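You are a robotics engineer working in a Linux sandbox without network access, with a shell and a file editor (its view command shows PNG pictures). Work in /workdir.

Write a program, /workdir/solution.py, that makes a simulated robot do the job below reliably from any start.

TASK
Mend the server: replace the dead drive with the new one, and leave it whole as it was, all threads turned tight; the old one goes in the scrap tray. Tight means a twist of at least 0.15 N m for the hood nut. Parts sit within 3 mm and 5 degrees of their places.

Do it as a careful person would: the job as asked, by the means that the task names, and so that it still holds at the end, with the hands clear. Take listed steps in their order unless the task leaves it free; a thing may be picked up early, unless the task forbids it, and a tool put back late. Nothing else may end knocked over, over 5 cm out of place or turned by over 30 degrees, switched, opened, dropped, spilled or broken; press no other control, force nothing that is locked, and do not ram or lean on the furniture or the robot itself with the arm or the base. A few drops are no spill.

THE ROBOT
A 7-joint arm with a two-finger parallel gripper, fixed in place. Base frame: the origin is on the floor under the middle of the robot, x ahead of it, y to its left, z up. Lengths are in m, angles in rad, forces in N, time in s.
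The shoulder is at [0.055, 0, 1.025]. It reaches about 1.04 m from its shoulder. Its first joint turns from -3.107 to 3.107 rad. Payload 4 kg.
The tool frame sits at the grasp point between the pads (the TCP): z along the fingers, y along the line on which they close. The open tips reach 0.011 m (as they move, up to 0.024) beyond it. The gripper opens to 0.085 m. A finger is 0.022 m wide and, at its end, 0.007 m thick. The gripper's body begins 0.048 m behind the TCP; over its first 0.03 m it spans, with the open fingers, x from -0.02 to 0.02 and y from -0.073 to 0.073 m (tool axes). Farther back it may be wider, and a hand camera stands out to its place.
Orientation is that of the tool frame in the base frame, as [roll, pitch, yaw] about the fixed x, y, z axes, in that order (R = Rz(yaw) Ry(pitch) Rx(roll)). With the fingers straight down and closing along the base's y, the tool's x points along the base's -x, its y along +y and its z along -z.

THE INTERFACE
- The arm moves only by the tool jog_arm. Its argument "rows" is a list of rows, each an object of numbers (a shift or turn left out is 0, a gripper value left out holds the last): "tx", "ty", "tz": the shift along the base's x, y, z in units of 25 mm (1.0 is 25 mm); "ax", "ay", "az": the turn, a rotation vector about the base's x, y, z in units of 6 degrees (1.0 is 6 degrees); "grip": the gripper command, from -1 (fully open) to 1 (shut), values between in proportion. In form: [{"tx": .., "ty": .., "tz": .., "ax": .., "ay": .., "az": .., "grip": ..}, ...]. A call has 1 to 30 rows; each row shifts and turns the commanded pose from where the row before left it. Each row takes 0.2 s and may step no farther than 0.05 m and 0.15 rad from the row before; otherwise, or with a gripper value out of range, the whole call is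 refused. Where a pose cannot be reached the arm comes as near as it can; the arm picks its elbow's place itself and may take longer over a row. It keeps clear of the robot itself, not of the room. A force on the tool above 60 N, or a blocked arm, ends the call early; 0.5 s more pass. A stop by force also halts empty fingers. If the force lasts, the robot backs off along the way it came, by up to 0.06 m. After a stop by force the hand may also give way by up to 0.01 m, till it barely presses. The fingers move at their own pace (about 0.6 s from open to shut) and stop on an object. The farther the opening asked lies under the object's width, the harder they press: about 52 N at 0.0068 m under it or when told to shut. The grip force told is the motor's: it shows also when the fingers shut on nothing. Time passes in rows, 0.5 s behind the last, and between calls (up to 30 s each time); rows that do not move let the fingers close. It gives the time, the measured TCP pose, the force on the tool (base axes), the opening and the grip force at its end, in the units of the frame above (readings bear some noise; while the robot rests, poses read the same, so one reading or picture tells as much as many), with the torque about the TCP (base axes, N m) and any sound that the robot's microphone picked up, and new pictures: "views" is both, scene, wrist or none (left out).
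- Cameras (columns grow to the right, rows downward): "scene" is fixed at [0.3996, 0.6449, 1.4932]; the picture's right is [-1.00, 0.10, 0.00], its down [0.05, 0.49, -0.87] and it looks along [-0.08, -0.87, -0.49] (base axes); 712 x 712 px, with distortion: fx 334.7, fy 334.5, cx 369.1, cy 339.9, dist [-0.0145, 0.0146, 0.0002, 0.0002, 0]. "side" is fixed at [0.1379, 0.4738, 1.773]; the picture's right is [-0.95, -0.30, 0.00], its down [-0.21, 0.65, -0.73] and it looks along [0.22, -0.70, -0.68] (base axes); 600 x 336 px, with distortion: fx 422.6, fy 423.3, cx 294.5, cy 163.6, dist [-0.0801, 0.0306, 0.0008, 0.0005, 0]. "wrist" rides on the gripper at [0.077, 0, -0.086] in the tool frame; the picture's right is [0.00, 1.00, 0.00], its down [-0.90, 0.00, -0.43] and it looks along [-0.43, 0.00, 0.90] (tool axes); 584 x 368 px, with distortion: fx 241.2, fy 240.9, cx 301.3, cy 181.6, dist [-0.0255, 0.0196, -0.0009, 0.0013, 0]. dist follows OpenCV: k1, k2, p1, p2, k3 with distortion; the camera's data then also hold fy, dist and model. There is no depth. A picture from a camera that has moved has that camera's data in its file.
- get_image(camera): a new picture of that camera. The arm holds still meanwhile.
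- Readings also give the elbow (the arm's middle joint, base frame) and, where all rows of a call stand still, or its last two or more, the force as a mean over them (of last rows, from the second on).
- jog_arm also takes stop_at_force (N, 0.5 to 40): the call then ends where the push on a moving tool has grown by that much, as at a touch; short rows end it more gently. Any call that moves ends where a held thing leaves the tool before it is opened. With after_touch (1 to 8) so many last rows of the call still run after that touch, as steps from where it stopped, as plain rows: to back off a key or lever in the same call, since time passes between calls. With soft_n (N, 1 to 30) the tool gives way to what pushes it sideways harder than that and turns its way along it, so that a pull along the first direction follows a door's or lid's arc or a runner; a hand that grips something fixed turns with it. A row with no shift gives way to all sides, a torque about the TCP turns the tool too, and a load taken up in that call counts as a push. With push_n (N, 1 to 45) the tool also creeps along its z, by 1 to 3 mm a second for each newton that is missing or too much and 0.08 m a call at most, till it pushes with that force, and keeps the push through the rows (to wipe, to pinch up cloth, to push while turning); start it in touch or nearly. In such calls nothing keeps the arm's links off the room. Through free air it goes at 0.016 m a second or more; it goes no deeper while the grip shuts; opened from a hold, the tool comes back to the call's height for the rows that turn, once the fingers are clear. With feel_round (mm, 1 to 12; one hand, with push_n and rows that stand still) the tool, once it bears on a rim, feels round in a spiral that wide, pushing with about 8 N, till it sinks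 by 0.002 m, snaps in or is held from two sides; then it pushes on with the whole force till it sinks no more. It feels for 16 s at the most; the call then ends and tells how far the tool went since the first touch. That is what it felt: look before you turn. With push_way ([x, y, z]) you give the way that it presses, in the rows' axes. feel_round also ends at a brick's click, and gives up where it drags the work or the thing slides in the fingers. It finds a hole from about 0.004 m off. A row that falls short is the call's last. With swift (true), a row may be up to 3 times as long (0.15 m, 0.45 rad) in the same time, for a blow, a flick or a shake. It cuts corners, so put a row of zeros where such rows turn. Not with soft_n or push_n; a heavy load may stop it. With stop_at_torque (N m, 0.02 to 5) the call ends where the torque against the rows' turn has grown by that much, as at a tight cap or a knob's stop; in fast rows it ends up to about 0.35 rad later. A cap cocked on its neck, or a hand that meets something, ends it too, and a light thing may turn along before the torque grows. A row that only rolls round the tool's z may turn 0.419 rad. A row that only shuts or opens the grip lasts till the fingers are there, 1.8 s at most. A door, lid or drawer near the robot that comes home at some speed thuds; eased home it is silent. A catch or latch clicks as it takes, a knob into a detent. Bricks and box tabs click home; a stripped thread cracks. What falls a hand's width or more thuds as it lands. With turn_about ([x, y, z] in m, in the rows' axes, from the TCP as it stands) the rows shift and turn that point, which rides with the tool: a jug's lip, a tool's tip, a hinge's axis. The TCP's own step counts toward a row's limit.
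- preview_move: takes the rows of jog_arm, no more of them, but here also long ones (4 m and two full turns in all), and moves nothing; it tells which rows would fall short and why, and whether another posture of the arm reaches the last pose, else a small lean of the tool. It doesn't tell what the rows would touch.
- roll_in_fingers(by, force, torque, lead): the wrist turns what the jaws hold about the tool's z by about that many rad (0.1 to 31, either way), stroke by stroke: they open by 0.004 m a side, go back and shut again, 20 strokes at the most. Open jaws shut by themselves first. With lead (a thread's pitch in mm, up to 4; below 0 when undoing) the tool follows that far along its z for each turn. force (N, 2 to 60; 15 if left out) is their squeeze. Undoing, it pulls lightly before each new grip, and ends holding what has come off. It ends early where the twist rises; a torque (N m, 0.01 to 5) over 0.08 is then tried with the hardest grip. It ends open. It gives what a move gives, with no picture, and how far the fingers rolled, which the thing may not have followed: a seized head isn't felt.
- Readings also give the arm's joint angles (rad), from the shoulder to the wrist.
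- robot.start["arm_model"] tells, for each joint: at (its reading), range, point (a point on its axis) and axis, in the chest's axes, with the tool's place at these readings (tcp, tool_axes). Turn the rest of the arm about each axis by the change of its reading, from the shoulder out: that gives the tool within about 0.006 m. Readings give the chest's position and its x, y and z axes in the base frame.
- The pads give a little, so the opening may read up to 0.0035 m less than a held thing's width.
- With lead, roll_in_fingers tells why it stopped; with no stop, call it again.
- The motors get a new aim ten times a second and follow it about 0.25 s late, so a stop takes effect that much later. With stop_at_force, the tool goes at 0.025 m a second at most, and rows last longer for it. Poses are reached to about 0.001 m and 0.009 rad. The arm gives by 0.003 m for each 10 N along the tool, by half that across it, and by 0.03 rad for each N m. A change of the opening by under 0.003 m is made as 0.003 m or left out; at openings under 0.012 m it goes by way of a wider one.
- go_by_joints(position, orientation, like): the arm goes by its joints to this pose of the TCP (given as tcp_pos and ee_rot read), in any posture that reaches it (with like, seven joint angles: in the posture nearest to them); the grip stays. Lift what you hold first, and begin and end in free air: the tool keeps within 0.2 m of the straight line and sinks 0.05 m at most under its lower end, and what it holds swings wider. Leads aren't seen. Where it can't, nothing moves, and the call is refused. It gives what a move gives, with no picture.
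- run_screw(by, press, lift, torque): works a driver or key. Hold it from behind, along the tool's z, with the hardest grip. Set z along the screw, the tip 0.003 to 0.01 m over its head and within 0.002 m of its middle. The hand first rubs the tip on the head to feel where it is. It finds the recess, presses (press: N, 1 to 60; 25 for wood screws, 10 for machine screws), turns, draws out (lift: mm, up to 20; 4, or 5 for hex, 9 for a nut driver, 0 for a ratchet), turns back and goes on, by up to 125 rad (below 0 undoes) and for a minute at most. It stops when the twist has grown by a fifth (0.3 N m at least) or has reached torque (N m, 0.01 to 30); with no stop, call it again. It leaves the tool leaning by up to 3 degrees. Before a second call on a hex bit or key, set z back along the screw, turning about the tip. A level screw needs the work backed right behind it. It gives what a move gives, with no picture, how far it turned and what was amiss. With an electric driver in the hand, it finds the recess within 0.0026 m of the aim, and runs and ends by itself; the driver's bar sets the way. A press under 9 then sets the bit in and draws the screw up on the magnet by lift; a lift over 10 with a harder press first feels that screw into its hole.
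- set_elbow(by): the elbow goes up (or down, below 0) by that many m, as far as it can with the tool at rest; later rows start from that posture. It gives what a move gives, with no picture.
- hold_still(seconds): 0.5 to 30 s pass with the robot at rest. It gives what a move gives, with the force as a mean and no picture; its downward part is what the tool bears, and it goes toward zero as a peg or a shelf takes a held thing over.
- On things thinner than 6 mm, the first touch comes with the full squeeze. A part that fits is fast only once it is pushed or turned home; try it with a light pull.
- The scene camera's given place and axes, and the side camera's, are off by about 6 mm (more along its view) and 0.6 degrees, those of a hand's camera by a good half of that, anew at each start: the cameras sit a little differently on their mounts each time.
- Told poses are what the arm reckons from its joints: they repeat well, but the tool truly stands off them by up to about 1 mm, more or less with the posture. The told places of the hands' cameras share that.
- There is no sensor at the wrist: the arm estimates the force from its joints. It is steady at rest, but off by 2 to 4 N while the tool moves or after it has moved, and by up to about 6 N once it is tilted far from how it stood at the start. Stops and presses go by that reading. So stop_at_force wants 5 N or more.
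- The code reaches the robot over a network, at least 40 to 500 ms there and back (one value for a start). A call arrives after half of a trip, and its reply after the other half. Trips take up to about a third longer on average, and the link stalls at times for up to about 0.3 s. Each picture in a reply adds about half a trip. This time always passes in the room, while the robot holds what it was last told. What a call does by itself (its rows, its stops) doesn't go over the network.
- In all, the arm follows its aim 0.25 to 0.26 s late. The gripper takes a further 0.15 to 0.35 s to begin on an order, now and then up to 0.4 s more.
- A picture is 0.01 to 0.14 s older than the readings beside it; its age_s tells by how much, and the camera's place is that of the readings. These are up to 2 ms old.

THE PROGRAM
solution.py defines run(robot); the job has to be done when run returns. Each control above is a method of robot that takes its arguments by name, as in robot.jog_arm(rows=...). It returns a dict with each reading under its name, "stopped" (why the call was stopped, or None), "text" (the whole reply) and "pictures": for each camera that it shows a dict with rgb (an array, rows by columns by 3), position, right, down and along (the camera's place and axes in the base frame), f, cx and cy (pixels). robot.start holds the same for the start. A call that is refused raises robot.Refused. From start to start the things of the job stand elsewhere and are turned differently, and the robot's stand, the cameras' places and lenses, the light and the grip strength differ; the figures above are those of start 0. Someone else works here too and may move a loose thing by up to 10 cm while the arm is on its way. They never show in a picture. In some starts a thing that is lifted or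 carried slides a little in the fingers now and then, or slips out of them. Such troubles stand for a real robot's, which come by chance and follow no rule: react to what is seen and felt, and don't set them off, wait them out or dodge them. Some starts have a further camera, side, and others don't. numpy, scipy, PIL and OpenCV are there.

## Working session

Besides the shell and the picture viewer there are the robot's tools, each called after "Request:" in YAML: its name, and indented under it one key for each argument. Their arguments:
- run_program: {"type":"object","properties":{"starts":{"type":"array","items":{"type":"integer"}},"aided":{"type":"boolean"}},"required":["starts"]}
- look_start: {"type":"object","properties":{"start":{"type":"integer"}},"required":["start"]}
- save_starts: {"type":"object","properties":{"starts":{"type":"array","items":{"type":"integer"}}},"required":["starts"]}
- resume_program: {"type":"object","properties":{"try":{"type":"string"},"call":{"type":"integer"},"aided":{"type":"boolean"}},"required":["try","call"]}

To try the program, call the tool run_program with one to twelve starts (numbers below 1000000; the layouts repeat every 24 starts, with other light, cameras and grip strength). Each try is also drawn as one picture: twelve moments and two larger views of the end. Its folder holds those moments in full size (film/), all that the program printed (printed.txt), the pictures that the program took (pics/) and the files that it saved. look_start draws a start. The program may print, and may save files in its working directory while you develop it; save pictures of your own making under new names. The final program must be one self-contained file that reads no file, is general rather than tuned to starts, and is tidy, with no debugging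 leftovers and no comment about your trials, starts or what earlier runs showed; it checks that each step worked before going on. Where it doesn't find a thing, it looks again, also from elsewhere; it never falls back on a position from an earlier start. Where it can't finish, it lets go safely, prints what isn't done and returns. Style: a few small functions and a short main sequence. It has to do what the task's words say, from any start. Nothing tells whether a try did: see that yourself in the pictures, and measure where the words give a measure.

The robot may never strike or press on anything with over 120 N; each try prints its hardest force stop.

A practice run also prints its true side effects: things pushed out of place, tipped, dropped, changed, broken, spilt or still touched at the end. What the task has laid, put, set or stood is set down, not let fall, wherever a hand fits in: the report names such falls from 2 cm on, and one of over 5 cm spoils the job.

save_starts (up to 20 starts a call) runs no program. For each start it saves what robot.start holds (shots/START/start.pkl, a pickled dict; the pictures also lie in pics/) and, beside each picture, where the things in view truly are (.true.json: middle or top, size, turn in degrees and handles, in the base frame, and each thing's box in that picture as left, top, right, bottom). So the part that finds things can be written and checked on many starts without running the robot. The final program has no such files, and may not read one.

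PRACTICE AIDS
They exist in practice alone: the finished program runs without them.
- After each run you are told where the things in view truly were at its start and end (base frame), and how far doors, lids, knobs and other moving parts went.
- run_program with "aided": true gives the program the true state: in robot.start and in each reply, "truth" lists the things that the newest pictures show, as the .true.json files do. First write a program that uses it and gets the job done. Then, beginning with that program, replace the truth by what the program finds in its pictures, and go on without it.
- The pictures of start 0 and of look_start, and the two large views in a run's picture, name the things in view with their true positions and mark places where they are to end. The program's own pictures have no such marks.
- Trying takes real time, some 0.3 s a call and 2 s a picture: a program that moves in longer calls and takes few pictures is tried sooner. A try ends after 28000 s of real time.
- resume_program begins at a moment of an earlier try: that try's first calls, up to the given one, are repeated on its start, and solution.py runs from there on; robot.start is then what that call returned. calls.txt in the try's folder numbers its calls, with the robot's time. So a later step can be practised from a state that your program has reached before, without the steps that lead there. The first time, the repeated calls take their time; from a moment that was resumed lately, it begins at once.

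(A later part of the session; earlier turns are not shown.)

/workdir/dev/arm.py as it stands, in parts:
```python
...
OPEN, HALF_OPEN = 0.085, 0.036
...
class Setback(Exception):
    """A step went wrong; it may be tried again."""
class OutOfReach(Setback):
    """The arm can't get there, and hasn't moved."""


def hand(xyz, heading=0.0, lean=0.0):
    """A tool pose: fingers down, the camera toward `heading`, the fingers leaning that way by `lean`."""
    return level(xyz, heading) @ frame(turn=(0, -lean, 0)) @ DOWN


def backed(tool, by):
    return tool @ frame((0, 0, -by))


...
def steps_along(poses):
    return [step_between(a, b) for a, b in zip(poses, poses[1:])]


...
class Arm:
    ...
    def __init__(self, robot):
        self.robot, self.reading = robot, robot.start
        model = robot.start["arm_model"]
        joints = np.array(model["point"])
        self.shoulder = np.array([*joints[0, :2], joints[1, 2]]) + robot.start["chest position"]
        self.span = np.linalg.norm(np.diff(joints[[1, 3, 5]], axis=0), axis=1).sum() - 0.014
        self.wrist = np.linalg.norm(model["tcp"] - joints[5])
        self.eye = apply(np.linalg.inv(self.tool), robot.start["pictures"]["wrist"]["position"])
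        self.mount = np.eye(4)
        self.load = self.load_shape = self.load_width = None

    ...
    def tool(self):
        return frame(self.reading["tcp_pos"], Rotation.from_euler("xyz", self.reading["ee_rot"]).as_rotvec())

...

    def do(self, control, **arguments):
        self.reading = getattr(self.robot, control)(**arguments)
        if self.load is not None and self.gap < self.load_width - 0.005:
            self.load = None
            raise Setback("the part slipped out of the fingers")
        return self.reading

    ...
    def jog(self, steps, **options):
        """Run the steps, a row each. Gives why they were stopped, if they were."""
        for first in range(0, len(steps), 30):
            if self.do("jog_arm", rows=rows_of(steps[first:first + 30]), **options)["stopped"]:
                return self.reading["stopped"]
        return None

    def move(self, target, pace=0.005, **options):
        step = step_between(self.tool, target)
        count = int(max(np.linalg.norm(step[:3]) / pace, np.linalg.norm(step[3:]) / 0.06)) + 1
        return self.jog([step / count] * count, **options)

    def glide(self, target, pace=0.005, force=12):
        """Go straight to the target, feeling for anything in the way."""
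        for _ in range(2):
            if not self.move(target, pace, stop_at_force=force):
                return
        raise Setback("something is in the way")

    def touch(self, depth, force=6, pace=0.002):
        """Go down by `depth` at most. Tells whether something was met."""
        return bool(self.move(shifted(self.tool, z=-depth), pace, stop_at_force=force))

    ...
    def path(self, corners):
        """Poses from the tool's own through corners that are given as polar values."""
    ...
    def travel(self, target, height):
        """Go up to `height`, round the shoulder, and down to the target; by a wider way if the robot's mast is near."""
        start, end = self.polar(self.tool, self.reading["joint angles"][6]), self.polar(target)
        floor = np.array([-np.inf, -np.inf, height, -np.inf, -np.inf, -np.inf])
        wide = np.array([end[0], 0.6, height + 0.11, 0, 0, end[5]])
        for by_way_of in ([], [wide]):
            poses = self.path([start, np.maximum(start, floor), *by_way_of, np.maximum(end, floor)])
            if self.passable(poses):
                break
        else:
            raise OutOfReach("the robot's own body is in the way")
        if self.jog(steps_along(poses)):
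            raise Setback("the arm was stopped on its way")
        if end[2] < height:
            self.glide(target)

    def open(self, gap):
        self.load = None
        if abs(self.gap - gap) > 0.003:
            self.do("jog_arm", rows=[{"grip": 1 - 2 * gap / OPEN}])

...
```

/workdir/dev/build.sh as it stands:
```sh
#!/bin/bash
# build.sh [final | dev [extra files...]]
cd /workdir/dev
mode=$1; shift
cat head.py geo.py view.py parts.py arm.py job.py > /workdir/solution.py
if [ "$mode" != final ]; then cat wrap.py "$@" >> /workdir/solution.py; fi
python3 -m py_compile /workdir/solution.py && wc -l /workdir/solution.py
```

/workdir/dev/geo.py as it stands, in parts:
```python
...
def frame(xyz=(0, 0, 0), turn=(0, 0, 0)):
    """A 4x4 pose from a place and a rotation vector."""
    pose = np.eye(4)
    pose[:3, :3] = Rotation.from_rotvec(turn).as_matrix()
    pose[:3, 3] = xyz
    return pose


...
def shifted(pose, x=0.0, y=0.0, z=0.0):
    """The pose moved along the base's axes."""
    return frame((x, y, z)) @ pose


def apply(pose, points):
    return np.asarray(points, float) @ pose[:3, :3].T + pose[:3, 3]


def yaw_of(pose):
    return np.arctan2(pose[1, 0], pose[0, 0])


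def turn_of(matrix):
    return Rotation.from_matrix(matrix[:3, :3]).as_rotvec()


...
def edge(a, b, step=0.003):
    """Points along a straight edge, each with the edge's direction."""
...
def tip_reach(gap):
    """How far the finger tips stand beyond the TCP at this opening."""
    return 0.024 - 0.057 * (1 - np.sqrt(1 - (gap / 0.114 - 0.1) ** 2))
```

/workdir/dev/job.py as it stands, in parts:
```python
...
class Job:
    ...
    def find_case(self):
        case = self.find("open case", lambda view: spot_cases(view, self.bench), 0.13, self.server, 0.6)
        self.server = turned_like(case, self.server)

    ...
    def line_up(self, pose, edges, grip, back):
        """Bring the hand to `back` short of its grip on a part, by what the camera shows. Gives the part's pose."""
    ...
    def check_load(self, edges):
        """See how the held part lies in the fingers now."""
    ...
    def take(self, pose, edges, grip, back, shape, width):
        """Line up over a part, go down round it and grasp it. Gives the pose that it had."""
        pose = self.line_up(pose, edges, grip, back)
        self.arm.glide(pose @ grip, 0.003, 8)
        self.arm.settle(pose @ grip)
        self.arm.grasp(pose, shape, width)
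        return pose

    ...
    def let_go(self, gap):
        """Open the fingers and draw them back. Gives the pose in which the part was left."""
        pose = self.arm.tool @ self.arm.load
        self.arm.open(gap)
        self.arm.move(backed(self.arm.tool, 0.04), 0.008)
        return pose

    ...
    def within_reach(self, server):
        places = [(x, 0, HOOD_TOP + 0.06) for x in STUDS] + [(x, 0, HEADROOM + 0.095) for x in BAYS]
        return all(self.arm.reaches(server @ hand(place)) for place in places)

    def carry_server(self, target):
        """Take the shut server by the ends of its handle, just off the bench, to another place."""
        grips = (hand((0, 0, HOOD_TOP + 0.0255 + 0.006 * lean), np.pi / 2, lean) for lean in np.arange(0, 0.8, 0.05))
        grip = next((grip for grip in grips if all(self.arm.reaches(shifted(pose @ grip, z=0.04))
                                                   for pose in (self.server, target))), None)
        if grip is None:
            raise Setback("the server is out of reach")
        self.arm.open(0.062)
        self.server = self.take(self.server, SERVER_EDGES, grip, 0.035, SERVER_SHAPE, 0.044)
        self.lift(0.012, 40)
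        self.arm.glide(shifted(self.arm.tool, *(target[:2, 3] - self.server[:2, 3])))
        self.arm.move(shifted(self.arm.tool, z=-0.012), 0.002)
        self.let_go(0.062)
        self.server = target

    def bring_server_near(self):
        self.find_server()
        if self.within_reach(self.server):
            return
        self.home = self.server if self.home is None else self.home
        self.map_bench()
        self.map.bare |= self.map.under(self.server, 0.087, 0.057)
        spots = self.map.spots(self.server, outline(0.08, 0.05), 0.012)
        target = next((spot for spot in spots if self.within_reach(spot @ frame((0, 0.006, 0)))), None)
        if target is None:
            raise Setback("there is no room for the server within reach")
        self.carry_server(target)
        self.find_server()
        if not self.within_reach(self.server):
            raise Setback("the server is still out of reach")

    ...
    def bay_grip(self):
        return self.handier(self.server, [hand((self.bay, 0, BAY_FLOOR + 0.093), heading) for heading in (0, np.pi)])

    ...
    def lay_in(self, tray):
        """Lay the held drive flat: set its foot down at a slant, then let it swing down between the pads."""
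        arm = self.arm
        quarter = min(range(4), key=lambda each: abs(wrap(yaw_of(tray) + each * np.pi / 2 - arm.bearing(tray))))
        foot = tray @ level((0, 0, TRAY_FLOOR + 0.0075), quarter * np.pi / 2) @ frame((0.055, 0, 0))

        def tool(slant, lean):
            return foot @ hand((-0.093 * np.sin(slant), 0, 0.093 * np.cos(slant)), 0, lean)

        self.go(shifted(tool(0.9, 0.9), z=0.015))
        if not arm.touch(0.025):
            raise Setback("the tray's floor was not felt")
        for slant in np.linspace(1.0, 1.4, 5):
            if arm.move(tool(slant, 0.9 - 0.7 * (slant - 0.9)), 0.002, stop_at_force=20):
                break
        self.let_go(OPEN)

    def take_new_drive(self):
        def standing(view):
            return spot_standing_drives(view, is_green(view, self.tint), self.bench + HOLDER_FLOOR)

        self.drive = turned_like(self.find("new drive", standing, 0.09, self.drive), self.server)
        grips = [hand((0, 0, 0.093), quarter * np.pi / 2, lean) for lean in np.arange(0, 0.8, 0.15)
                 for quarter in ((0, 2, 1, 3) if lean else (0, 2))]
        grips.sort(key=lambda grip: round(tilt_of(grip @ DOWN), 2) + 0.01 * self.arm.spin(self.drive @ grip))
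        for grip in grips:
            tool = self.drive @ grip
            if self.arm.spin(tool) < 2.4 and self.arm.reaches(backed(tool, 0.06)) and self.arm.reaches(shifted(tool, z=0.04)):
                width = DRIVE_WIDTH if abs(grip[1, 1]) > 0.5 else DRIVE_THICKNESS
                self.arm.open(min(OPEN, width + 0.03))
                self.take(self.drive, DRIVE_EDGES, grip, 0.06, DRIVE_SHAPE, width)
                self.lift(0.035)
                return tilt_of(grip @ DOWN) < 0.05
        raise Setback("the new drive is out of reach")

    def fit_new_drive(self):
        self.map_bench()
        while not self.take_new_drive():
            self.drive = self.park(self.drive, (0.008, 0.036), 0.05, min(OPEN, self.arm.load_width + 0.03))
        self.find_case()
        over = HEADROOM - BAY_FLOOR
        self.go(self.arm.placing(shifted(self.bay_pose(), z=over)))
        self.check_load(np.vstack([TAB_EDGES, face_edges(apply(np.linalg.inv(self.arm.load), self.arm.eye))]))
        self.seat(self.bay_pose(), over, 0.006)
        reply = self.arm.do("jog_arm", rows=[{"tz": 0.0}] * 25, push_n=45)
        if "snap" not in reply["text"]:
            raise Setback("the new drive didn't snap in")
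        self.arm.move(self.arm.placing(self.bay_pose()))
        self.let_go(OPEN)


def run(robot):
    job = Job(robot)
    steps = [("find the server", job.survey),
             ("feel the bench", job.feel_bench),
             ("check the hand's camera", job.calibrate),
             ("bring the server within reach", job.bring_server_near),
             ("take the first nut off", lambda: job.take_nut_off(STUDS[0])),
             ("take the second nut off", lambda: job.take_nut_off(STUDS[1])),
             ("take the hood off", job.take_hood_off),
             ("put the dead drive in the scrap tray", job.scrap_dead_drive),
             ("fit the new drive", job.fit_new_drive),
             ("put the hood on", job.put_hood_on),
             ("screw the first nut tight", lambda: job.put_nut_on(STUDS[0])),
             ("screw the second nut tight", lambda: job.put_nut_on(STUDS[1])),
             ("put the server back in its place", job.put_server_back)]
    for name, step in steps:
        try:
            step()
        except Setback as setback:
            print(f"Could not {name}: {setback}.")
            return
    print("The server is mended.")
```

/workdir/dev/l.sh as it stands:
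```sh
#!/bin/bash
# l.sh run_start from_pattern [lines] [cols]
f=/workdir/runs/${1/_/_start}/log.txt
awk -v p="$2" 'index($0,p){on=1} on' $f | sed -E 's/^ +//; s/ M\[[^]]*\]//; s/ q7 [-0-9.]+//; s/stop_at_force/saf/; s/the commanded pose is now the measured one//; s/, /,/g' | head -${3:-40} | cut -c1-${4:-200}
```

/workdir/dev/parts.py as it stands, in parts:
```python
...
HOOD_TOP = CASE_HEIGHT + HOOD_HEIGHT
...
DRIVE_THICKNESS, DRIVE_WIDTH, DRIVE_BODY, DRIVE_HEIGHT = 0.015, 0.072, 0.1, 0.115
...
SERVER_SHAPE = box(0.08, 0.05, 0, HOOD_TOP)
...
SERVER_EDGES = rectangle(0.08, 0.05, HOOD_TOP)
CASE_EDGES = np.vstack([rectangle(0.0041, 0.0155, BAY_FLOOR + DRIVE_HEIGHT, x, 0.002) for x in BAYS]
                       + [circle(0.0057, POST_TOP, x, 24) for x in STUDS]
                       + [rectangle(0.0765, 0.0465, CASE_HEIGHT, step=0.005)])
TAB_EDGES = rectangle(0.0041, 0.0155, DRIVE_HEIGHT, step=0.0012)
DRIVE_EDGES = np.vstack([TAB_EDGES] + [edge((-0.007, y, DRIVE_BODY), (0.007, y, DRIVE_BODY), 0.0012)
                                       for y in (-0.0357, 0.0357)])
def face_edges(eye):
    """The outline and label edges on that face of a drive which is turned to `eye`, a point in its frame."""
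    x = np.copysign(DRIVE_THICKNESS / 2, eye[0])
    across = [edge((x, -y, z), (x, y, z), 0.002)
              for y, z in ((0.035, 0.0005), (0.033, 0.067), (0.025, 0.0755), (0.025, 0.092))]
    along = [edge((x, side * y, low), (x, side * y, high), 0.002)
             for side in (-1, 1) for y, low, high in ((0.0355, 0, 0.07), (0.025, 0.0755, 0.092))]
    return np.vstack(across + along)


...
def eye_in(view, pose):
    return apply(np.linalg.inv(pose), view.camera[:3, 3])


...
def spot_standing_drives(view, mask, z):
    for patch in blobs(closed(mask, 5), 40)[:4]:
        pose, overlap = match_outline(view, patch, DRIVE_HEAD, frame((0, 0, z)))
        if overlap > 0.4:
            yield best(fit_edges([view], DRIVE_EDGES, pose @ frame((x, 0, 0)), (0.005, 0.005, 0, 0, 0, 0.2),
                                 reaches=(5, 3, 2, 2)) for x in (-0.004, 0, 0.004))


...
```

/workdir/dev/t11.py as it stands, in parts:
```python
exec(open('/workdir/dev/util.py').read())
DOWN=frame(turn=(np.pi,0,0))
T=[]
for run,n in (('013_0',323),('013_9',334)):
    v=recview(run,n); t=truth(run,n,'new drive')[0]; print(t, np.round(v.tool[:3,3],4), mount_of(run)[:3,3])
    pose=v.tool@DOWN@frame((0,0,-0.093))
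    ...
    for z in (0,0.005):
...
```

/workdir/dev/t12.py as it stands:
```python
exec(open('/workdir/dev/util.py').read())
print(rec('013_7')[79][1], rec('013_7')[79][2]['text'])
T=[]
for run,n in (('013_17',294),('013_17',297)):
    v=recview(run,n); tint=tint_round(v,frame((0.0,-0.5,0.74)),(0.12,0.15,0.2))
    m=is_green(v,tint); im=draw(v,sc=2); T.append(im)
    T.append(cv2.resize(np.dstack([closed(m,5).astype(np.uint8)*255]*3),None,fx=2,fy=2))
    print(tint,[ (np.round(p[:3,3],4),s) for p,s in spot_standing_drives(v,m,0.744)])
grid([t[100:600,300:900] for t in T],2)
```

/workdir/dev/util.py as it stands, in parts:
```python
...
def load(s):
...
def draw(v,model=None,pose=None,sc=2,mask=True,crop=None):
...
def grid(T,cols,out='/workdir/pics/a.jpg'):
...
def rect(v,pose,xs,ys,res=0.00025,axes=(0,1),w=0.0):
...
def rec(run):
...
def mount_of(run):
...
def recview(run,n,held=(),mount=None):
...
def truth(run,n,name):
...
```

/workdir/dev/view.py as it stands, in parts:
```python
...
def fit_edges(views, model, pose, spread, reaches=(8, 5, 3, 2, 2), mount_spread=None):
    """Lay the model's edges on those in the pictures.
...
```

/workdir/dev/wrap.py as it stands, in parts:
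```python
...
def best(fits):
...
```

Request:
resume_program:
  try: "013_start7"
  call: 78
  aided: true

```text
start 7: the program ran to its end; ended at 167 s after 39 calls; force stops 0; side effects: none; picture: runs/016_start7/film.png
truly, at the start (base frame, m): server case middle [0.406, -0.604, 0.811], turned -124.0 degrees; server hood middle [0.406, -0.604, 0.856], turned -124.0 degrees; new drive middle [0.212, -0.707, 0.801], turned -135.0 degrees; hood nut middle [0.442, -0.551, 0.878], turned -124.0 degrees; hood nut middle [0.37, -0.658, 0.878], turned -124.0 degrees; scrap tray top [0.537, -0.396, 0.744], turned -135.0 degrees; scrap tray middle [0.537, -0.396, 0.757], turned -135.0 degrees
truly, at the end (base frame, m): server case middle [0.406, -0.603, 0.811], turned -124.0 degrees; server hood middle [0.406, -0.603, 0.856], turned -124.0 degrees; new drive middle [0.212, -0.707, 0.801], turned -135.0 degrees; hood nut middle [0.442, -0.55, 0.878], turned -124.0 degrees; hood nut middle [0.371, -0.656, 0.878], turned -124.0 degrees; scrap tray top [0.537, -0.396, 0.744], turned -135.0 degrees; spare drive tray middle [0.212, -0.707, 0.752], turned -135.0 degrees; server leaflet middle [0.544, -0.82, 0.873], turned -129.0 degrees; scrap tray middle [0.537, -0.396, 0.757], turned -135.0 degrees
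lean 0.5 gap 0.0442 [0.407, -0.6039, 0.9007] [2.1, 1.8, 1.5] [-0.14, 0.71, -0.41] [0.777, 1.311] None ([0.406, -0.604, 0.811], 0)
up5 [0.407, -0.6039, 0.9007] [1.1, -0.8, -8.0] [0.62, 0.09, 0.28] [0.777, 1.309] None ([0.406, -0.604, 0.811], 0)
up5 [0.407, -0.604, 0.9007] [1.3, 0.8, -15.0] [0.04, 0.36, 0.15] [0.777, 1.307] None ([0.406, -0.604, 0.811], 0)
up5 [0.4071, -0.604, 0.9007] [1.9, -1.3, -15.2] [0.15, 0.23, 0.3] [0.778, 1.302] None ([0.406, -0.605, 0.811], 0)
up5 [0.407, -0.6039, 0.9008] [3.0, -2.7, -15.7] [-0.05, 0.38, 0.2] [0.78, 1.293] None ([0.406, -0.604, 0.811], 0)
down [0.407, -0.6039, 0.9008] [-0.8, 4.1, 1.7] [0.28, 0.73, 0.04] [0.778, 1.3] None ([0.406, -0.604, 0.811], 0)
lean 0.9 gap 0.0442 [0.4063, -0.604, 0.8981] [-3.1, -4.1, 1.0] [0.37, 0.23, 0.23] [0.929, 1.676] None ([0.406, -0.604, 0.811], 0)
up5 [0.4063, -0.6039, 0.8981] [-2.5, -3.1, -8.4] [0.04, 0.35, -0.14] [0.922, 1.674] None ([0.406, -0.604, 0.811], 0)
up5 [0.4077, -0.6039, 0.8984] [-1.4, -1.9, -20.1] [0.14, 0.41, 0.07] [0.904, 1.669] None ([0.407, -0.604, 0.811], 0)
up5 [0.4084, -0.6027, 0.9134] [-0.8, -2.0, -22.8] [0.07, 0.12, 0.13] [0.84, 1.662] None ([0.408, -0.603, 0.826], 0)
up5 [0.4073, -0.6033, 0.9173] [-0.1, -3.1, -22.7] [0.27, 0.2, 0.15] [0.826, 1.658] None ([0.407, -0.603, 0.83], 1)
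down [0.4077, -0.6035, 0.8987] [0.7, -2.3, -21.6] [0.19, 0.31, 0.16] [0.901, 1.669] None ([0.407, -0.603, 0.811], 0)
```

```bash
cd /workdir; cat > dev/ed.py <<'E'
def sub(f, a, b, n=1):
    f='/workdir/dev/'+f+'.py'; s=open(f).read()
    assert s.count(a)>=1, (f,a)
    assert n==0 or s.count(a)==1, ('many',f,a)
    open(f,'w').write(s.replace(a,b))
def between(f, a, b, new):
    f='/workdir/dev/'+f+'.py'; s=open(f).read()
    i=s.index(a); j=s.index(b,i+1) if b else len(s)
    open(f,'w').write(s[:i]+new+s[j:])
E
python3 - <<'E'
import sys; sys.path.insert(0,'/workdir/dev')
from ed import *
between('job','    def carry_server(','    def bring_server_near','''    def carry_server(self, target):
        """Take the shut server by the ends of its handle, just off the bench, to another place.

        The hand leans far, since the arm can't lift that weight with its wrist stretched out over it.
        """
        self.arm.open(0.062)
        grip = hand((0, -0.01, HOOD_TOP + 0.0245), np.pi / 2, 0.9)
        self.server = self.take(self.server, SERVER_EDGES, grip, 0.035, SERVER_SHAPE, 0.044)
        self.arm.move(shifted(self.arm.tool, z=0.015), 0.002)
        self.arm.glide(shifted(self.arm.tool, *(target[:2, 3] - self.server[:2, 3])), 0.002, 25)
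        self.arm.move(shifted(self.arm.tool, z=-0.018), 0.001)
        self.let_go(0.062)
        self.server = target

''')
sub('job','self.within_reach(spot @ frame((0, 0.006, 0)))','self.within_reach(spot @ frame((0, 0.012, 0)))')
sub('parts','''            yield best(fit_edges([view], DRIVE_EDGES, pose @ frame((x, 0, 0)), (0.005, 0.005, 0, 0, 0, 0.2),
                                 reaches=(5, 3, 2, 2)) for x in (-0.004, 0, 0.004))''','''            guesses = [pose @ frame((x, y, 0)) for x in (0, -0.004, 0.004) for y in (0, -0.007, 0.007, -0.014, 0.014)]
            yield best(fit_edges([view], DRIVE_EDGES, guess, (0.005, 0.005, 0, 0, 0, 0.2), (5, 3, 2, 2))
                       for guess in guesses)''')
sub('parts','''    along = [edge((x, side * y, low)''','''    across += [edge((x, -0.0155, DRIVE_HEIGHT), (x, 0.0155, DRIVE_HEIGHT), 0.002) for x in (-0.0041, 0.0041)]
    along = [edge((x, side * y, low)''')
sub('job','self.check_load(np.vstack([TAB_EDGES, face_edges(apply(np.linalg.inv(self.arm.load), self.arm.eye))]))','self.check_load(face_edges(apply(np.linalg.inv(self.arm.load), self.arm.eye)))')
between('job','''        reply = self.arm.do("jog_arm", rows=[{"tz": 0.0}] * 25''','def run(','''        self.let_go(OPEN)

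    def press_drive_home(self):
        """Press on the drive's tab with the shut finger tips till its plug snaps."""
        self.find_case()
        grip = self.bay_grip() @ frame((0, 0, 0.093 - DRIVE_HEIGHT - tip_reach(0)))
        self.server = self.line_up(self.server, CASE_EDGES, grip, 0.02)
        self.arm.open(0)
        if not self.arm.touch(0.028):
            raise Setback("the new drive was not felt in its bay")
        for force in (20, 15, 10):
            if "snap" not in self.arm.sounds:
                self.arm.touch(0.012, force, 0.001)
        self.arm.move(self.server @ backed(grip, 0.03))
        if "snap" not in self.arm.sounds:
            raise Setback("the new drive didn't snap in")


''')
sub('job','''             ("put the hood on"''','''             ("press the new drive home", job.press_drive_home),
             ("put the hood on"''')
sub('arm','''        self.mount = np.eye(4)
''','''        self.mount, self.sounds = np.eye(4), ""
''')
sub('arm','''**arguments)
        if self.load''','''**arguments)
        self.sounds += str(self.reading.get("heard", ""))
        if self.load''')
sub('arm','''        if self.jog(steps_along(poses)):
            raise Setback("the arm was stopped on its way")''','''        stopped = self.jog(steps_along(poses))
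        if stopped:
            raise (OutOfReach if "robot's body" in stopped else Setback)("the arm was stopped on its way")''')
sub('arm',"The arm can't get there, and hasn't moved.","The arm can't get there.")
E
python3 - <<'E'
import pickle
R=pickle.load(open('/workdir/runs/013_start0/rec.pkl','rb')); print(repr(R[256][2].get('heard')), R[256][2]['ft_force'])
E
sed -i 's/^    model=np.vstack.*/    model=face_edges(eye_in(v,pose))/' dev/t11.py; python3 dev/t11.py; python3 dev/t12.py | tail -2; dev/build.sh dev
```

```text
'pop' [0.3, -1.2, -4.4]
{'name': 'new drive', 'centre': [0.431, -0.479, 0.957], 'size': [0.015, 0.072, 0.115], 'yaw': -144.0, 'tilt': 0, 'foot_top_z': [0.9, 1.015]} [ 0.4302 -0.4798  0.9925] [-0.0015 -0.0008 -0.0011]
0 0 [ 0.9  0.3 -0.4] [-0.007 -0.008  0.002] 0.97
0 -0.08 [ 1.4  0.4 -1.3] [ 0.011 -0.054  0.009] 0.53
0 0.08 [ 0.9  0.2 -0.4] [-0.007 -0.008  0.002] 0.97
0.005 0 [-3.1 -0.9  5.2] [-0.001  0.011  0.001] 0.84
0.005 -0.08 [1.4 0.4 0.5] [ 0.014 -0.061  0.004] 0.76
0.005 0.08 [-8.3 -0.3 12.3] [-0.005  0.15   0.005] 0.35
{'name': 'new drive', 'centre': [0.261, -0.536, 0.957], 'size': [0.015, 0.072, 0.115], 'yaw': -179.0, 'tilt': 0, 'foot_top_z': [0.9, 1.015]} [ 0.261  -0.5359  0.9927] [ 0.0007 -0.0001 -0.0041]
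0 0 [ 0.3 -0.2 -0.6] [ 0.003 -0.006 -0.   ] 0.96
0 -0.08 [ 1.2 -0.1 -0.1] [ 0.02  -0.062  0.003] 0.82
0 0.08 [ 0.3 -0.2 -0.5] [ 0.003 -0.006 -0.   ] 0.96
0.005 0 [-1.6 -0.5  4.9] [-0.006  0.036 -0.   ] 0.4
0.005 -0.08 [-4.  -0.2  7.5] [ 0.001 -0.039 -0.003] 0.69
0.005 0.08 [-2.3 -0.1  6.5] [-0.005  0.07   0.001] 0.53
[0.11946379 0.07947058] [(array([ 0.001 , -0.4999,  0.744 ]), np.float64(0.86))]
[0.12853289 0.08608801] [(array([ 0.0005, -0.4992,  0.744 ]), np.float64(1.0))]
1284 /workdir/solution.py
```

Request:
run_program:
  starts: [0,7,14,17,9,21,3,12]
  aided: true

```text
start 0: the program ran to its end; ended at 1009 s after 355 calls; force stops 0; side effects: none; picture: runs/017_start0/film.png
truly, at the start (base frame, m): server case middle [0.441, -0.473, 0.811], turned -144.0 degrees; server hood middle [0.441, -0.473, 0.856], turned -144.0 degrees; new drive middle [0.247, -0.601, 0.801], turned -135.0 degrees; hood nut middle [0.493, -0.435, 0.878], turned -144.0 degrees; hood nut middle [0.389, -0.51, 0.878], turned -144.0 degrees; scrap tray top [0.573, -0.29, 0.744], turned -135.0 degrees
truly, at the end (base frame, m): server case middle [0.441, -0.473, 0.811], turned -144.0 degrees; server hood middle [0.347, -0.365, 0.774], turned -144.0 degrees; server drive middle [0.47, -0.452, 0.81], turned -144.0 degrees; server drive middle [0.451, -0.466, 0.81], turned -144.0 degrees; server drive middle [0.412, -0.494, 0.81], turned -144.0 degrees; new drive middle [0.431, -0.48, 0.811], turned -144.0 degrees; hood nut middle [0.392, -0.315, 0.746], turned -43.0 degrees; hood nut middle [0.301, -0.391, 0.746], turned -55.0 degrees; dead drive middle [0.565, -0.281, 0.751], turned -47.0 degrees; scrap tray top [0.573, -0.29, 0.744], turned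 -135.0 degrees; server leaflet middle [0.556, -0.704, 0.873], turned -120.0 degrees; spare drive tray middle [0.247, -0.601, 0.752], turned -135.0 degrees; scrap tray middle [0.573, -0.29, 0.757], turned -135.0 degrees
Could not press the new drive home: the new drive didn't snap in.

start 7: the program ran to its end; ended at 864 s after 311 calls; force stops 0; side effects: none; picture: runs/017_start7/film.png
truly, at the start (base frame, m): server case middle [0.406, -0.604, 0.811], turned -124.0 degrees; server hood middle [0.406, -0.604, 0.856], turned -124.0 degrees; new drive middle [0.212, -0.707, 0.801], turned -135.0 degrees; hood nut middle [0.442, -0.551, 0.878], turned -124.0 degrees; hood nut middle [0.37, -0.658, 0.878], turned -124.0 degrees; scrap tray top [0.537, -0.396, 0.744], turned -135.0 degrees; scrap tray middle [0.537, -0.396, 0.757], turned -135.0 degrees
truly, at the end (base frame, m): server case middle [0.349, -0.565, 0.811], turned -124.0 degrees; server hood middle [0.238, -0.491, 0.774], turned -124.0 degrees; server drive middle [0.369, -0.535, 0.81], turned -124.0 degrees; server drive middle [0.355, -0.555, 0.81], turned -124.0 degrees; server drive middle [0.328, -0.594, 0.81], turned -124.0 degrees; new drive middle [0.212, -0.707, 0.801], turned -135.0 degrees; hood nut middle [0.259, -0.435, 0.746], turned -64.0 degrees; hood nut middle [0.19, -0.538, 0.746], turned -79.0 degrees; dead drive middle [0.442, -0.461, 0.771], turned -131.0 degrees; scrap tray top [0.538, -0.396, 0.744], turned -135.0 degrees; scrap tray middle [0.538, -0.396, 0.757], turned -135.0 degrees; server leaflet middle [0.544, -0.82, 0.873], turned -129.0 degrees; spare drive tray middle [0.212, -0.707, 0.752], turned -135.0 degrees
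Could not put the dead drive in the scrap tray: the part slipped out of the fingers.

start 14: the program ran to its end; ended at 1102 s after 518 calls; force stops 0; side effects: array new is still touched; picture: runs/017_start14/film.png
truly, at the start (base frame, m): server case middle [0.421, 0.535, 0.811], turned 0.0 degrees; server hood middle [0.421, 0.535, 0.856], turned 0.0 degrees; new drive middle [0.631, 0.556, 0.801], turned 0.0 degrees; hood nut middle [0.357, 0.535, 0.878], turned 0.0 degrees; hood nut middle [0.485, 0.535, 0.878], turned 0.0 degrees; scrap tray top [0.181, 0.564, 0.744], turned 0.0 degrees
truly, at the end (base frame, m): server case middle [0.417, 0.519, 0.811], turned 1.0 degrees; server hood middle [0.372, 0.401, 0.774], turned 0.0 degrees; server drive middle [0.381, 0.519, 0.81], turned 1.0 degrees; server drive middle [0.405, 0.519, 0.81], turned 1.0 degrees; server drive middle [0.453, 0.52, 0.81], turned 1.0 degrees; new drive middle [0.429, 0.52, 0.836], turned 0.0 degrees; hood nut middle [0.355, 0.396, 0.746], turned 50.0 degrees; hood nut middle [0.481, 0.395, 0.746], turned 41.0 degrees; dead drive middle [0.177, 0.555, 0.751], turned -100.0 degrees; scrap tray top [0.181, 0.565, 0.744], turned 0.0 degrees; spare drive tray middle [0.631, 0.556, 0.752], turned 0.0 degrees; scrap tray middle [0.181, 0.565, 0.757], turned 0.0 degrees; server leaflet middle [0.465, 0.864, 0.873], turned 12.0 degrees
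Could not fit the new drive: the part doesn't go home.

start 17: the program ran to its end; ended at 964 s after 307 calls; force stops 0; side effects: none; picture: runs/017_start17/film.png
truly, at the start (base frame, m): server case middle [0.214, -0.568, 0.811], turned 153.0 degrees; server hood middle [0.214, -0.568, 0.856], turned 153.0 degrees; new drive middle [0.0, -0.5, 0.801], turned 180.0 degrees; hood nut middle [0.271, -0.596, 0.878], turned 153.0 degrees; hood nut middle [0.157, -0.539, 0.878], turned 153.0 degrees; scrap tray top [0.45, -0.51, 0.744], turned 180.0 degrees; scrap tray middle [0.45, -0.51, 0.757], turned 180.0 degrees
truly, at the end (base frame, m): server case middle [0.214, -0.568, 0.811], turned 154.0 degrees; server hood middle [0.094, -0.382, 0.774], turned 154.0 degrees; server drive middle [0.246, -0.584, 0.81], turned 154.0 degrees; server drive middle [0.224, -0.573, 0.81], turned 154.0 degrees; server drive middle [0.181, -0.552, 0.81], turned 154.0 degrees; new drive middle [0.0, -0.5, 0.801], turned 180.0 degrees; hood nut middle [0.289, -0.461, 0.746], turned 120.0 degrees; hood nut middle [0.226, -0.401, 0.746], turned 97.0 degrees; dead drive middle [0.449, -0.5, 0.751], turned -88.0 degrees; scrap tray top [0.45, -0.51, 0.744], turned -180.0 degrees; spare drive tray middle [0.0, -0.5, 0.752], turned 180.0 degrees; server leaflet middle [0.187, -0.814, 0.873], turned 175.0 degrees
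Could not fit the new drive: a part is no longer where it was seen.

start 9: the program ran to its end; ended at 1713 s after 634 calls; force stops 0; side effects: none; picture: runs/017_start9/film.png
truly, at the start (base frame, m): server case middle [0.273, -0.537, 0.811], turned -180.0 degrees; server hood middle [0.273, -0.537, 0.856], turned -180.0 degrees; new drive middle [0.05, -0.45, 0.801], turned 180.0 degrees; hood nut middle [0.337, -0.537, 0.878], turned -180.0 degrees; hood nut middle [0.209, -0.537, 0.878], turned -180.0 degrees; scrap tray top [0.5, -0.46, 0.744], turned 180.0 degrees; scrap tray middle [0.5, -0.46, 0.757], turned 180.0 degrees
truly, at the end (base frame, m): server case middle [0.273, -0.537, 0.811], turned -180.0 degrees; server hood middle [0.273, -0.537, 0.856], turned -179.0 degrees; new drive middle [0.261, -0.537, 0.81], turned -179.0 degrees; hood nut middle [0.209, -0.537, 0.878], turned 180.0 degrees; hood nut middle [0.337, -0.537, 0.878], turned -45.0 degrees; dead drive middle [0.501, -0.45, 0.751], turned -93.0 degrees; scrap tray top [0.5, -0.46, 0.744], turned -180.0 degrees; server leaflet middle [0.308, -0.731, 0.873], turned 173.0 degrees; spare drive tray middle [0.05, -0.45, 0.752], turned -180.0 degrees; scrap tray middle [0.5, -0.46, 0.757], turned -180.0 degrees
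The server is mended.

start 21: the program ran to its end; ended at 1700 s after 749 calls; force stops 0; side effects: array case is still touched; picture: runs/017_start21/film.png
truly, at the start (base frame, m): server case middle [0.568, -0.486, 0.811], turned -133.0 degrees; server hood middle [0.568, -0.486, 0.856], turned -133.0 degrees; new drive middle [0.353, -0.636, 0.801], turned -135.0 degrees; hood nut middle [0.612, -0.439, 0.878], turned -133.0 degrees; hood nut middle [0.524, -0.532, 0.878], turned -133.0 degrees; scrap tray top [0.679, -0.325, 0.744], turned -135.0 degrees; scrap tray middle [0.679, -0.325, 0.757], turned -135.0 degrees
truly, at the end (base frame, m): server case middle [0.527, -0.449, 0.811], turned -133.0 degrees; server hood middle [0.527, -0.448, 0.856], turned -132.0 degrees; new drive middle [0.519, -0.458, 0.81], turned -133.0 degrees; hood nut middle [0.57, -0.402, 0.878], turned 178.0 degrees; hood nut middle [0.449, -0.472, 0.883], turned -27.0 degrees; dead drive middle [0.672, -0.317, 0.751], turned 131.0 degrees; scrap tray top [0.679, -0.325, 0.744], turned -135.0 degrees; spare drive tray middle [0.353, -0.636, 0.752], turned -135.0 degrees; server leaflet middle [0.697, -0.675, 0.873], turned -148.0 degrees; scrap tray middle [0.679, -0.325, 0.757], turned -135.0 degrees
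Could not screw the second nut tight: the nut doesn't get tight.

start 3: the program ran to its end; ended at 1058 s after 466 calls; force stops 0; side effects: array new is still touched; picture: runs/017_start3/film.png
truly, at the start (base frame, m): server case middle [0.476, -0.543, 0.811], turned -123.0 degrees; server hood middle [0.476, -0.543, 0.856], turned -123.0 degrees; new drive middle [0.318, -0.601, 0.801], turned -135.0 degrees; hood nut middle [0.511, -0.49, 0.878], turned -123.0 degrees; hood nut middle [0.44, -0.596, 0.878], turned -123.0 degrees; scrap tray top [0.643, -0.29, 0.744], turned -135.0 degrees
truly, at the end (base frame, m): server case middle [0.441, -0.5, 0.811], turned -123.0 degrees; server hood middle [0.345, -0.401, 0.774], turned -123.0 degrees; server drive middle [0.461, -0.47, 0.81], turned -123.0 degrees; server drive middle [0.448, -0.49, 0.81], turned -123.0 degrees; server drive middle [0.421, -0.53, 0.81], turned -123.0 degrees; new drive middle [0.435, -0.511, 0.843], turned -123.0 degrees; hood nut middle [0.36, -0.365, 0.746], turned -54.0 degrees; hood nut middle [0.284, -0.47, 0.746], turned -51.0 degrees; dead drive middle [0.637, -0.281, 0.751], turned 132.0 degrees; scrap tray top [0.643, -0.29, 0.744], turned -135.0 degrees; spare drive tray middle [0.318, -0.601, 0.752], turned -135.0 degrees; server leaflet middle [0.704, -0.638, 0.873], turned -121.0 degrees; scrap tray middle [0.643, -0.29, 0.757], turned -135.0 degrees
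Could not fit the new drive: the part doesn't go home.

start 12: the program ran to its end; ended at 777 s after 248 calls; force stops 0; side effects: none; picture: runs/017_start12/film.png
truly, at the start (base frame, m): server case middle [0.424, -0.591, 0.811], turned -116.0 degrees; server hood middle [0.424, -0.591, 0.856], turned -116.0 degrees; new drive middle [0.212, -0.707, 0.801], turned -135.0 degrees; hood nut middle [0.452, -0.534, 0.878], turned -116.0 degrees; hood nut middle [0.396, -0.649, 0.878], turned -116.0 degrees; scrap tray top [0.537, -0.396, 0.744], turned -135.0 degrees; scrap tray middle [0.537, -0.396, 0.757], turned -135.0 degrees
truly, at the end (base frame, m): server case middle [0.356, -0.562, 0.811], turned -116.0 degrees; server hood middle [0.355, -0.563, 0.856], turned -116.0 degrees; new drive middle [0.212, -0.707, 0.801], turned -135.0 degrees; hood nut middle [0.255, -0.44, 0.746], turned -68.0 degrees; hood nut middle [0.195, -0.55, 0.746], turned -90.0 degrees; scrap tray top [0.537, -0.396, 0.744], turned -135.0 degrees; spare drive tray middle [0.212, -0.707, 0.752], turned -135.0 degrees; scrap tray middle [0.537, -0.396, 0.757], turned -135.0 degrees; server leaflet middle [0.637, -0.692, 0.873], turned -140.0 degrees
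Could not take the hood off: the part slipped out of the fingers.
```

```bash
cd /workdir; dev/l.sh 017_0 "> press_drive_home" 40 190 | grep -v "^#.*x1 " | tail -12; echo; dev/l.sh 017_9 "> press_drive_home" 30 260 | grep "saf=\(6\|20\|15\|10\)"; dev/l.sh 017_21 "> press_drive_home" 30 260 | grep "saf=\(6\|20\|15\|10\)"; echo; tail -9 runs/017_start7/log.txt | cut -c1-260; echo; tail -9 runs/017_start12/log.txt | cut -c1-260
```

```text
#344 get_image camera=wrist 
fit (<0.4401,-0.4730,0.7392 y-144.1 t0.000>,0.8333) 
< line_up <0.4401,-0.4730,0.7392 y-144.1 t0.000>
#350 t994 jog_arm grip=1.00  p[0.4297,-0.4803,0.9098] F[0.9,-1.7,-1.1] gap 0.0 gf 41.5 
#351 t997 jog_arm x15 saf=6 p[0.4301,-0.4802,0.8909] F[0.0,-2.3,0.6] gap 0.0 gf 41.9 stopped in row 13: the force on the tool changed by as much as was asked; the commanded pose now lies on 
#352 t1001 jog_arm x13 saf=20 p[0.4308,-0.4809,0.8909] F[-1.3,-0.4,15.9] gap 0.0 gf 41.7 
TRUTH new drive [0.431,-0.48,0.811] y-144.0 t1
#353 t1004 jog_arm x13 saf=15 p[0.4308,-0.4807,0.8911] F[1.8,-1.2,1.6] gap 0.0 gf 41.0 stopped in row 13: the force on the tool changed by as much as was asked; the commanded pose now lies o
TRUTH new drive [0.431,-0.48,0.811] y-144.0 t0
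#354 t1007 jog_arm x13 saf=10 p[0.4307,-0.4807,0.8912] F[0.4,-2.2,0.1] gap 0.0 gf 41.3 stopped in row 10: the force on the tool changed by as much as was asked; the commanded pose now lies o
#355 t1009 jog_arm x6  p[0.4296,-0.4795,0.9193] F[0.8,-1.3,-2.2] gap 0.0 gf 41.4 
! press_drive_home the new drive didn't snap in

#355 t979 jog_arm x15 saf=6 p[0.2615,-0.5374,0.8916] F[0.6,0.1,1.2] gap 0.0 gf 34.7 stopped in row 14: the force on the tool changed by as much as was asked; the commanded pose now lies on the row's line,as far along as the tool got
#356 t983 jog_arm x13 saf=20 p[0.2614,-0.537,0.8904] F[-1.0,4.3,17.8] gap 0.0 gf 32.6 heard: snap
#419 t1070 jog_arm x15 saf=6 p[0.5191,-0.4584,0.8918] F[0.6,0.7,2.7] gap 0.0 gf 26.6 stopped in row 14: the force on the tool changed by as much as was asked; the commanded pose now lies on the row's line,as far along as the tool got
#420 t1073 jog_arm x13 saf=20 p[0.5192,-0.4578,0.8907] F[-1.9,3.1,16.1] gap 0.0 gf 23.5 heard: snap

    #309 t859 jog_arm x10 stop_at_force=15 p[0.3437, -0.5735, 0.9936] F[0.4, 0.4, -3.0] M[-0.13, 0.33, 0.18] gap 0.072 gf 48.6 q7 -0.885 
       TRUTH dead drive [0.342, -0.574, 0.956] y-124.0 t1
  > find_tray
    > find scrap tray _ 0.1300 <0.5389,-0.3935,0.7404 y44.6 t0.000> 0.8500
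      #311 t864 jog_arm x30  p[0.4431, -0.4697, 1.0121] F[-0.1, -0.2, -0.4] M[-0.09, 0.16, -0.05] gap 0.0611 gf 0.0 q7 -0.325 heard: thud | stopped in row 20: the held thing left the tool; the commanded pose is now the measured one
         TRUTH dead drive [0.445, -0.46, 0.772] y-131.0 t64; scrap tray [0.538, -0.396, 0.757] y-135.0 t0
      ! find the part slipped out of the fingers
    ! find_tray the part slipped out of the fingers
  ! scrap_dead_drive the part slipped out of the fingers

         TRUTH server hood [0.355, -0.562, 0.856] y-116.0 t0
      #247 t774 hold_still seconds=0.5 p[0.3552, -0.5617, 0.8981] F[0.4, 0.3, 1.4] M[0.07, 0.05, -0.1] gap 0.0141 gf 35.5 q7 -0.707 
    < take <0.3550,-0.5620,0.8230 y-116.1 t0.000>
  < take_hood <0.3550,-0.5620,0.8230 y-116.1 t0.000>
  > lift 0.0690 12
    #248 t777 jog_arm x23 stop_at_force=12 p[0.3545, -0.5621, 0.9228] F[0.7, -0.2, 1.8] M[0.05, 0.12, -0.1] gap 0.0 gf 29.2 q7 -0.719 stopped in row 9: the held thing left the tool; the commanded pose is now the measured one
       TRUTH server hood [0.355, -0.563, 0.856] y-116.0 t0
    ! lift the part slipped out of the fingers
  ! take_hood_off the part slipped out of the fingers
```

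```bash
cd /workdir; for r in 017_3 017_14; do echo == $r; dev/l.sh $r "> check_load" 75 175 | grep -v "^#.*x1 " | grep -v "^TRUTH" | head -24 | sed 's/stopped in row/STOP/; s/: the force on.*//'; dev/l.sh $r "> check_load" 400 175 | grep "^TRUTH" | awk 'NR%12==1' | head -8; grep "best\|find <" runs/${r/_/_start}/log.txt | tail -3; done
```

```text
== 017_3
> check_load [(234,6)]
#361 get_image camera=wrist 
best (<0.4371,-0.5147,0.9920 y-123.3 t0.069>,0.8243)
< check_load True
> seat <0.4385,-0.5133,0.7525 y-123.5 t0.000> 0.1480 0.0060
> lower <0.4385,-0.5133,0.7525 y-123.5 t0.000> 0.1480
#362 t944 jog_arm x2  p[0.439,-0.5127,0.9934] F[-1.5,-0.6,-2.0] gap 0.0721 gf 38.1 
#367 t954 jog_arm x30 saf=6 p[0.4384,-0.5131,0.9326] F[-0.9,0.8,-0.2] gap 0.0721 gf 39.2 
#368 t958 jog_arm x30 saf=6 p[0.4387,-0.5124,0.9068] F[-1.7,1.7,0.5] gap 0.0721 gf 38.5 STOP 16
#369 t960 jog_arm x30 saf=6 p[0.4383,-0.5124,0.9068] F[-1.3,1.5,-0.3] gap 0.0721 gf 38.7 STOP 4
< lower 0.0620
> lower <0.4378,-0.5143,0.7525 y-123.5 t0.000> 0.0660
#376 t966 jog_arm x30 saf=6 p[0.4388,-0.5133,0.9067] F[0.4,-0.4,-1.7] gap 0.0721 gf 38.5 STOP 6
#377 t967 jog_arm x30 saf=6 p[0.4388,-0.5134,0.9066] F[0.4,-1.1,-1.6] gap 0.0721 gf 38.5 STOP 3
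< lower 0.0618
> lower <0.4390,-0.5144,0.7525 y-123.5 t0.000> 0.0658
#384 t974 jog_arm x30 saf=6 p[0.4388,-0.513,0.9071] F[-1.1,-0.9,-1.2] gap 0.0721 gf 38.2 STOP 5
#385 t975 jog_arm x30 saf=6 p[0.4388,-0.513,0.907] F[-1.3,-0.8,0.5] gap 0.0721 gf 38.7 STOP 3
< lower 0.0622
> lower <0.4397,-0.5133,0.7525 y-123.5 t0.000> 0.0662
#392 t982 jog_arm x30 saf=6 p[0.4411,-0.5111,0.9043] F[0.9,2.4,-0.5] gap 0.0721 gf 39.1 STOP 7
#393 t983 jog_arm x30 saf=6 p[0.441,-0.5108,0.9039] F[0.5,2.7,-0.3] gap 0.0721 gf 38.9 STOP 4
< lower 0.0591
TRUTH new drive [0.437,-0.514,0.958] y-123.0 t4
TRUTH new drive [0.435,-0.514,0.876] y-123.0 t4
TRUTH new drive [0.438,-0.514,0.876] y-123.0 t4
TRUTH new drive [0.436,-0.511,0.876] y-123.0 t4
TRUTH new drive [0.435,-0.514,0.872] y-123.0 t4
TRUTH new drive [0.438,-0.516,0.876] y-123.0 t4
TRUTH server case [0.444,-0.503,0.811] y-124.0 t0; new drive [0.439,-0.511,0.85] y-124.0 t3
TRUTH new drive [0.435,-0.511,0.843] y-123.0 t1
    < find <0.3190,-0.6013,0.7445 y45.3 t0.000>
    < find <0.4451,-0.5033,0.7405 y-123.5 t0.000>
       best (<0.4371,-0.5147,0.9920 y-123.3 t0.069>,0.8243)
== 017_14
> check_load [(234,6)]
#413 get_image camera=wrist 
best (<0.4251,0.5236,0.9898 y0.5 t0.058>,0.8108)
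< check_load True
> seat <0.4258,0.5248,0.7522 y0.3 t0.000> 0.1480 0.0060
> lower <0.4258,0.5248,0.7522 y0.3 t0.000> 0.1480
#414 t991 jog_arm x2  p[0.4267,0.5246,0.998] F[2.2,-0.5,-3.0] gap 0.072 gf 38.2 
#419 t1001 jog_arm x30 saf=6 p[0.4271,0.5247,0.9377] F[2.0,-0.8,-0.7] gap 0.072 gf 38.6 
#420 t1005 jog_arm x30 saf=6 p[0.4273,0.5241,0.9117] F[1.9,0.1,0.5] gap 0.072 gf 39.0 STOP 16
#421 t1006 jog_arm x30 saf=6 p[0.427,0.5243,0.9117] F[1.6,-0.3,0.0] gap 0.072 gf 38.6 STOP 4
< lower 0.0622
> lower <0.4270,0.5248,0.7522 y0.3 t0.000> 0.0662
#428 t1012 jog_arm x30 saf=6 p[0.4274,0.5243,0.9121] F[1.4,-0.9,0.0] gap 0.072 gf 39.1 STOP 5
#429 t1014 jog_arm x30 saf=6 p[0.4273,0.524,0.9121] F[1.1,-1.1,0.0] gap 0.072 gf 38.5 STOP 4
< lower 0.0626
> lower <0.4264,0.5258,0.7522 y0.3 t0.000> 0.0666
#436 t1020 jog_arm x30 saf=6 p[0.4262,0.5249,0.9115] F[1.1,0.2,-1.9] gap 0.072 gf 38.4 STOP 6
#437 t1022 jog_arm x30 saf=6 p[0.4261,0.5253,0.9119] F[1.8,-0.5,-0.9] gap 0.072 gf 37.9 STOP 3
< lower 0.0624
> lower <0.4252,0.5258,0.7522 y0.3 t0.000> 0.0664
#444 t1028 jog_arm x30 saf=6 p[0.4256,0.5264,0.9119] F[0.3,-1.1,-1.0] gap 0.072 gf 38.5 STOP 5
#445 t1029 jog_arm x30 saf=6 p[0.425,0.5265,0.9102] F[0.6,-0.2,-1.3] gap 0.072 gf 38.4 STOP 5
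< lower 0.0607
TRUTH new drive [0.428,0.524,0.957] y1.0 t4
TRUTH new drive [0.429,0.524,0.872] y1.0 t4
TRUTH new drive [0.428,0.525,0.876] y1.0 t4
TRUTH new drive [0.427,0.524,0.873] y0.0 t4
TRUTH new drive [0.429,0.523,0.872] y1.0 t4
TRUTH new drive [0.429,0.526,0.875] y0.0 t4
TRUTH new drive [0.426,0.524,0.873] y0.0 t3
TRUTH new drive [0.427,0.52,0.853] y1.0 t3
    < find <0.5407,0.4203,0.7442 y0.7 t0.000>
    < find <0.4138,0.5247,0.7402 y-179.7 t0.000>
       best (<0.4251,0.5236,0.9898 y0.5 t0.058>,0.8108)
```

```bash
cd /workdir; cat > dev/t11.py <<'E'
exec(open('/workdir/dev/util.py').read())
DOWN=frame(turn=(np.pi,0,0))
T=[];U=[]
for run,n in (('017_3',361),('017_14',413),('013_9',334)):
    v=recview(run,n); t=truth(run,n,'new drive')[0]; print(t['centre'],t['tilt'], np.round(v.tool[:3,3],4), mount_of(run)[:3,3], np.degrees(yaw_of(v.tool)))
    pose=v.tool@DOWN@frame((0,0,-0.093))
    model=face_edges(eye_in(v,pose))
    T.append(draw(v,model,pose,2,crop=(180,140,420,320)))
    U.append(rect(v,pose,(-0.045,0.045),(-0.005,0.105),0.00022,(1,2),0.0075))
    for z in (0,):
      for tilt in (0,-0.08,0.08):
        load=np.linalg.inv(v.tool)@pose
        in_tool=np.hstack([apply(load,model[:,:3]),model[:,3:]@load[:3,:3].T])
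        m,sh=fit_edges([v],in_tool,v.tool@frame((0,0,z),(0,tilt,0)),(0.004, 0.001, 0.004, 0.01, 0.08, 0.01))
        d=np.linalg.inv(v.tool)@m; print(z,tilt,np.round(d[:3,3]*1000,1),np.round(turn_of(d),3),round(sh,2))
grid(T+U,3)
E
rm -f pics/a.jpg; python3 dev/t11.py
```

```text
[0.438, -0.513, 0.957] 0 [ 0.4379 -0.5135  0.9922] [-0.     -0.0039 -0.0029] -123.01403861458773
0 0 [ 0.  -0.4 -1.1] [ 0.007 -0.005 -0.   ] 0.9
0 -0.08 [ 0.6 -0.3 -2.1] [ 0.023 -0.055  0.008] 0.5
0 0.08 [-2.7 -0.9  1.8] [-0.013  0.069  0.005] 0.59
[0.425, 0.524, 0.953] 0 [0.4257 0.5241 0.9932] [-0.0038 -0.0001 -0.0045] 0.5729577951308232
0 0 [-2.  -0.1  4.4] [ 0.003 -0.    -0.005] 0.78
0 -0.08 [-0.9  0.1  2.6] [ 0.019 -0.056  0.003] 0.51
0 0.08 [-3.4  0.5  6.7] [-0.002  0.074 -0.003] 0.51
[0.261, -0.536, 0.957] 0 [ 0.261  -0.5359  0.9927] [ 0.0007 -0.0001 -0.0041] -179.22119831692152
0 0 [ 0.3 -0.2 -0.6] [ 0.003 -0.006 -0.   ] 0.96
0 -0.08 [ 1.2 -0.1 -0.1] [ 0.02  -0.062  0.003] 0.82
0 0.08 [ 0.3 -0.2 -0.5] [ 0.003 -0.006 -0.   ] 0.96
```

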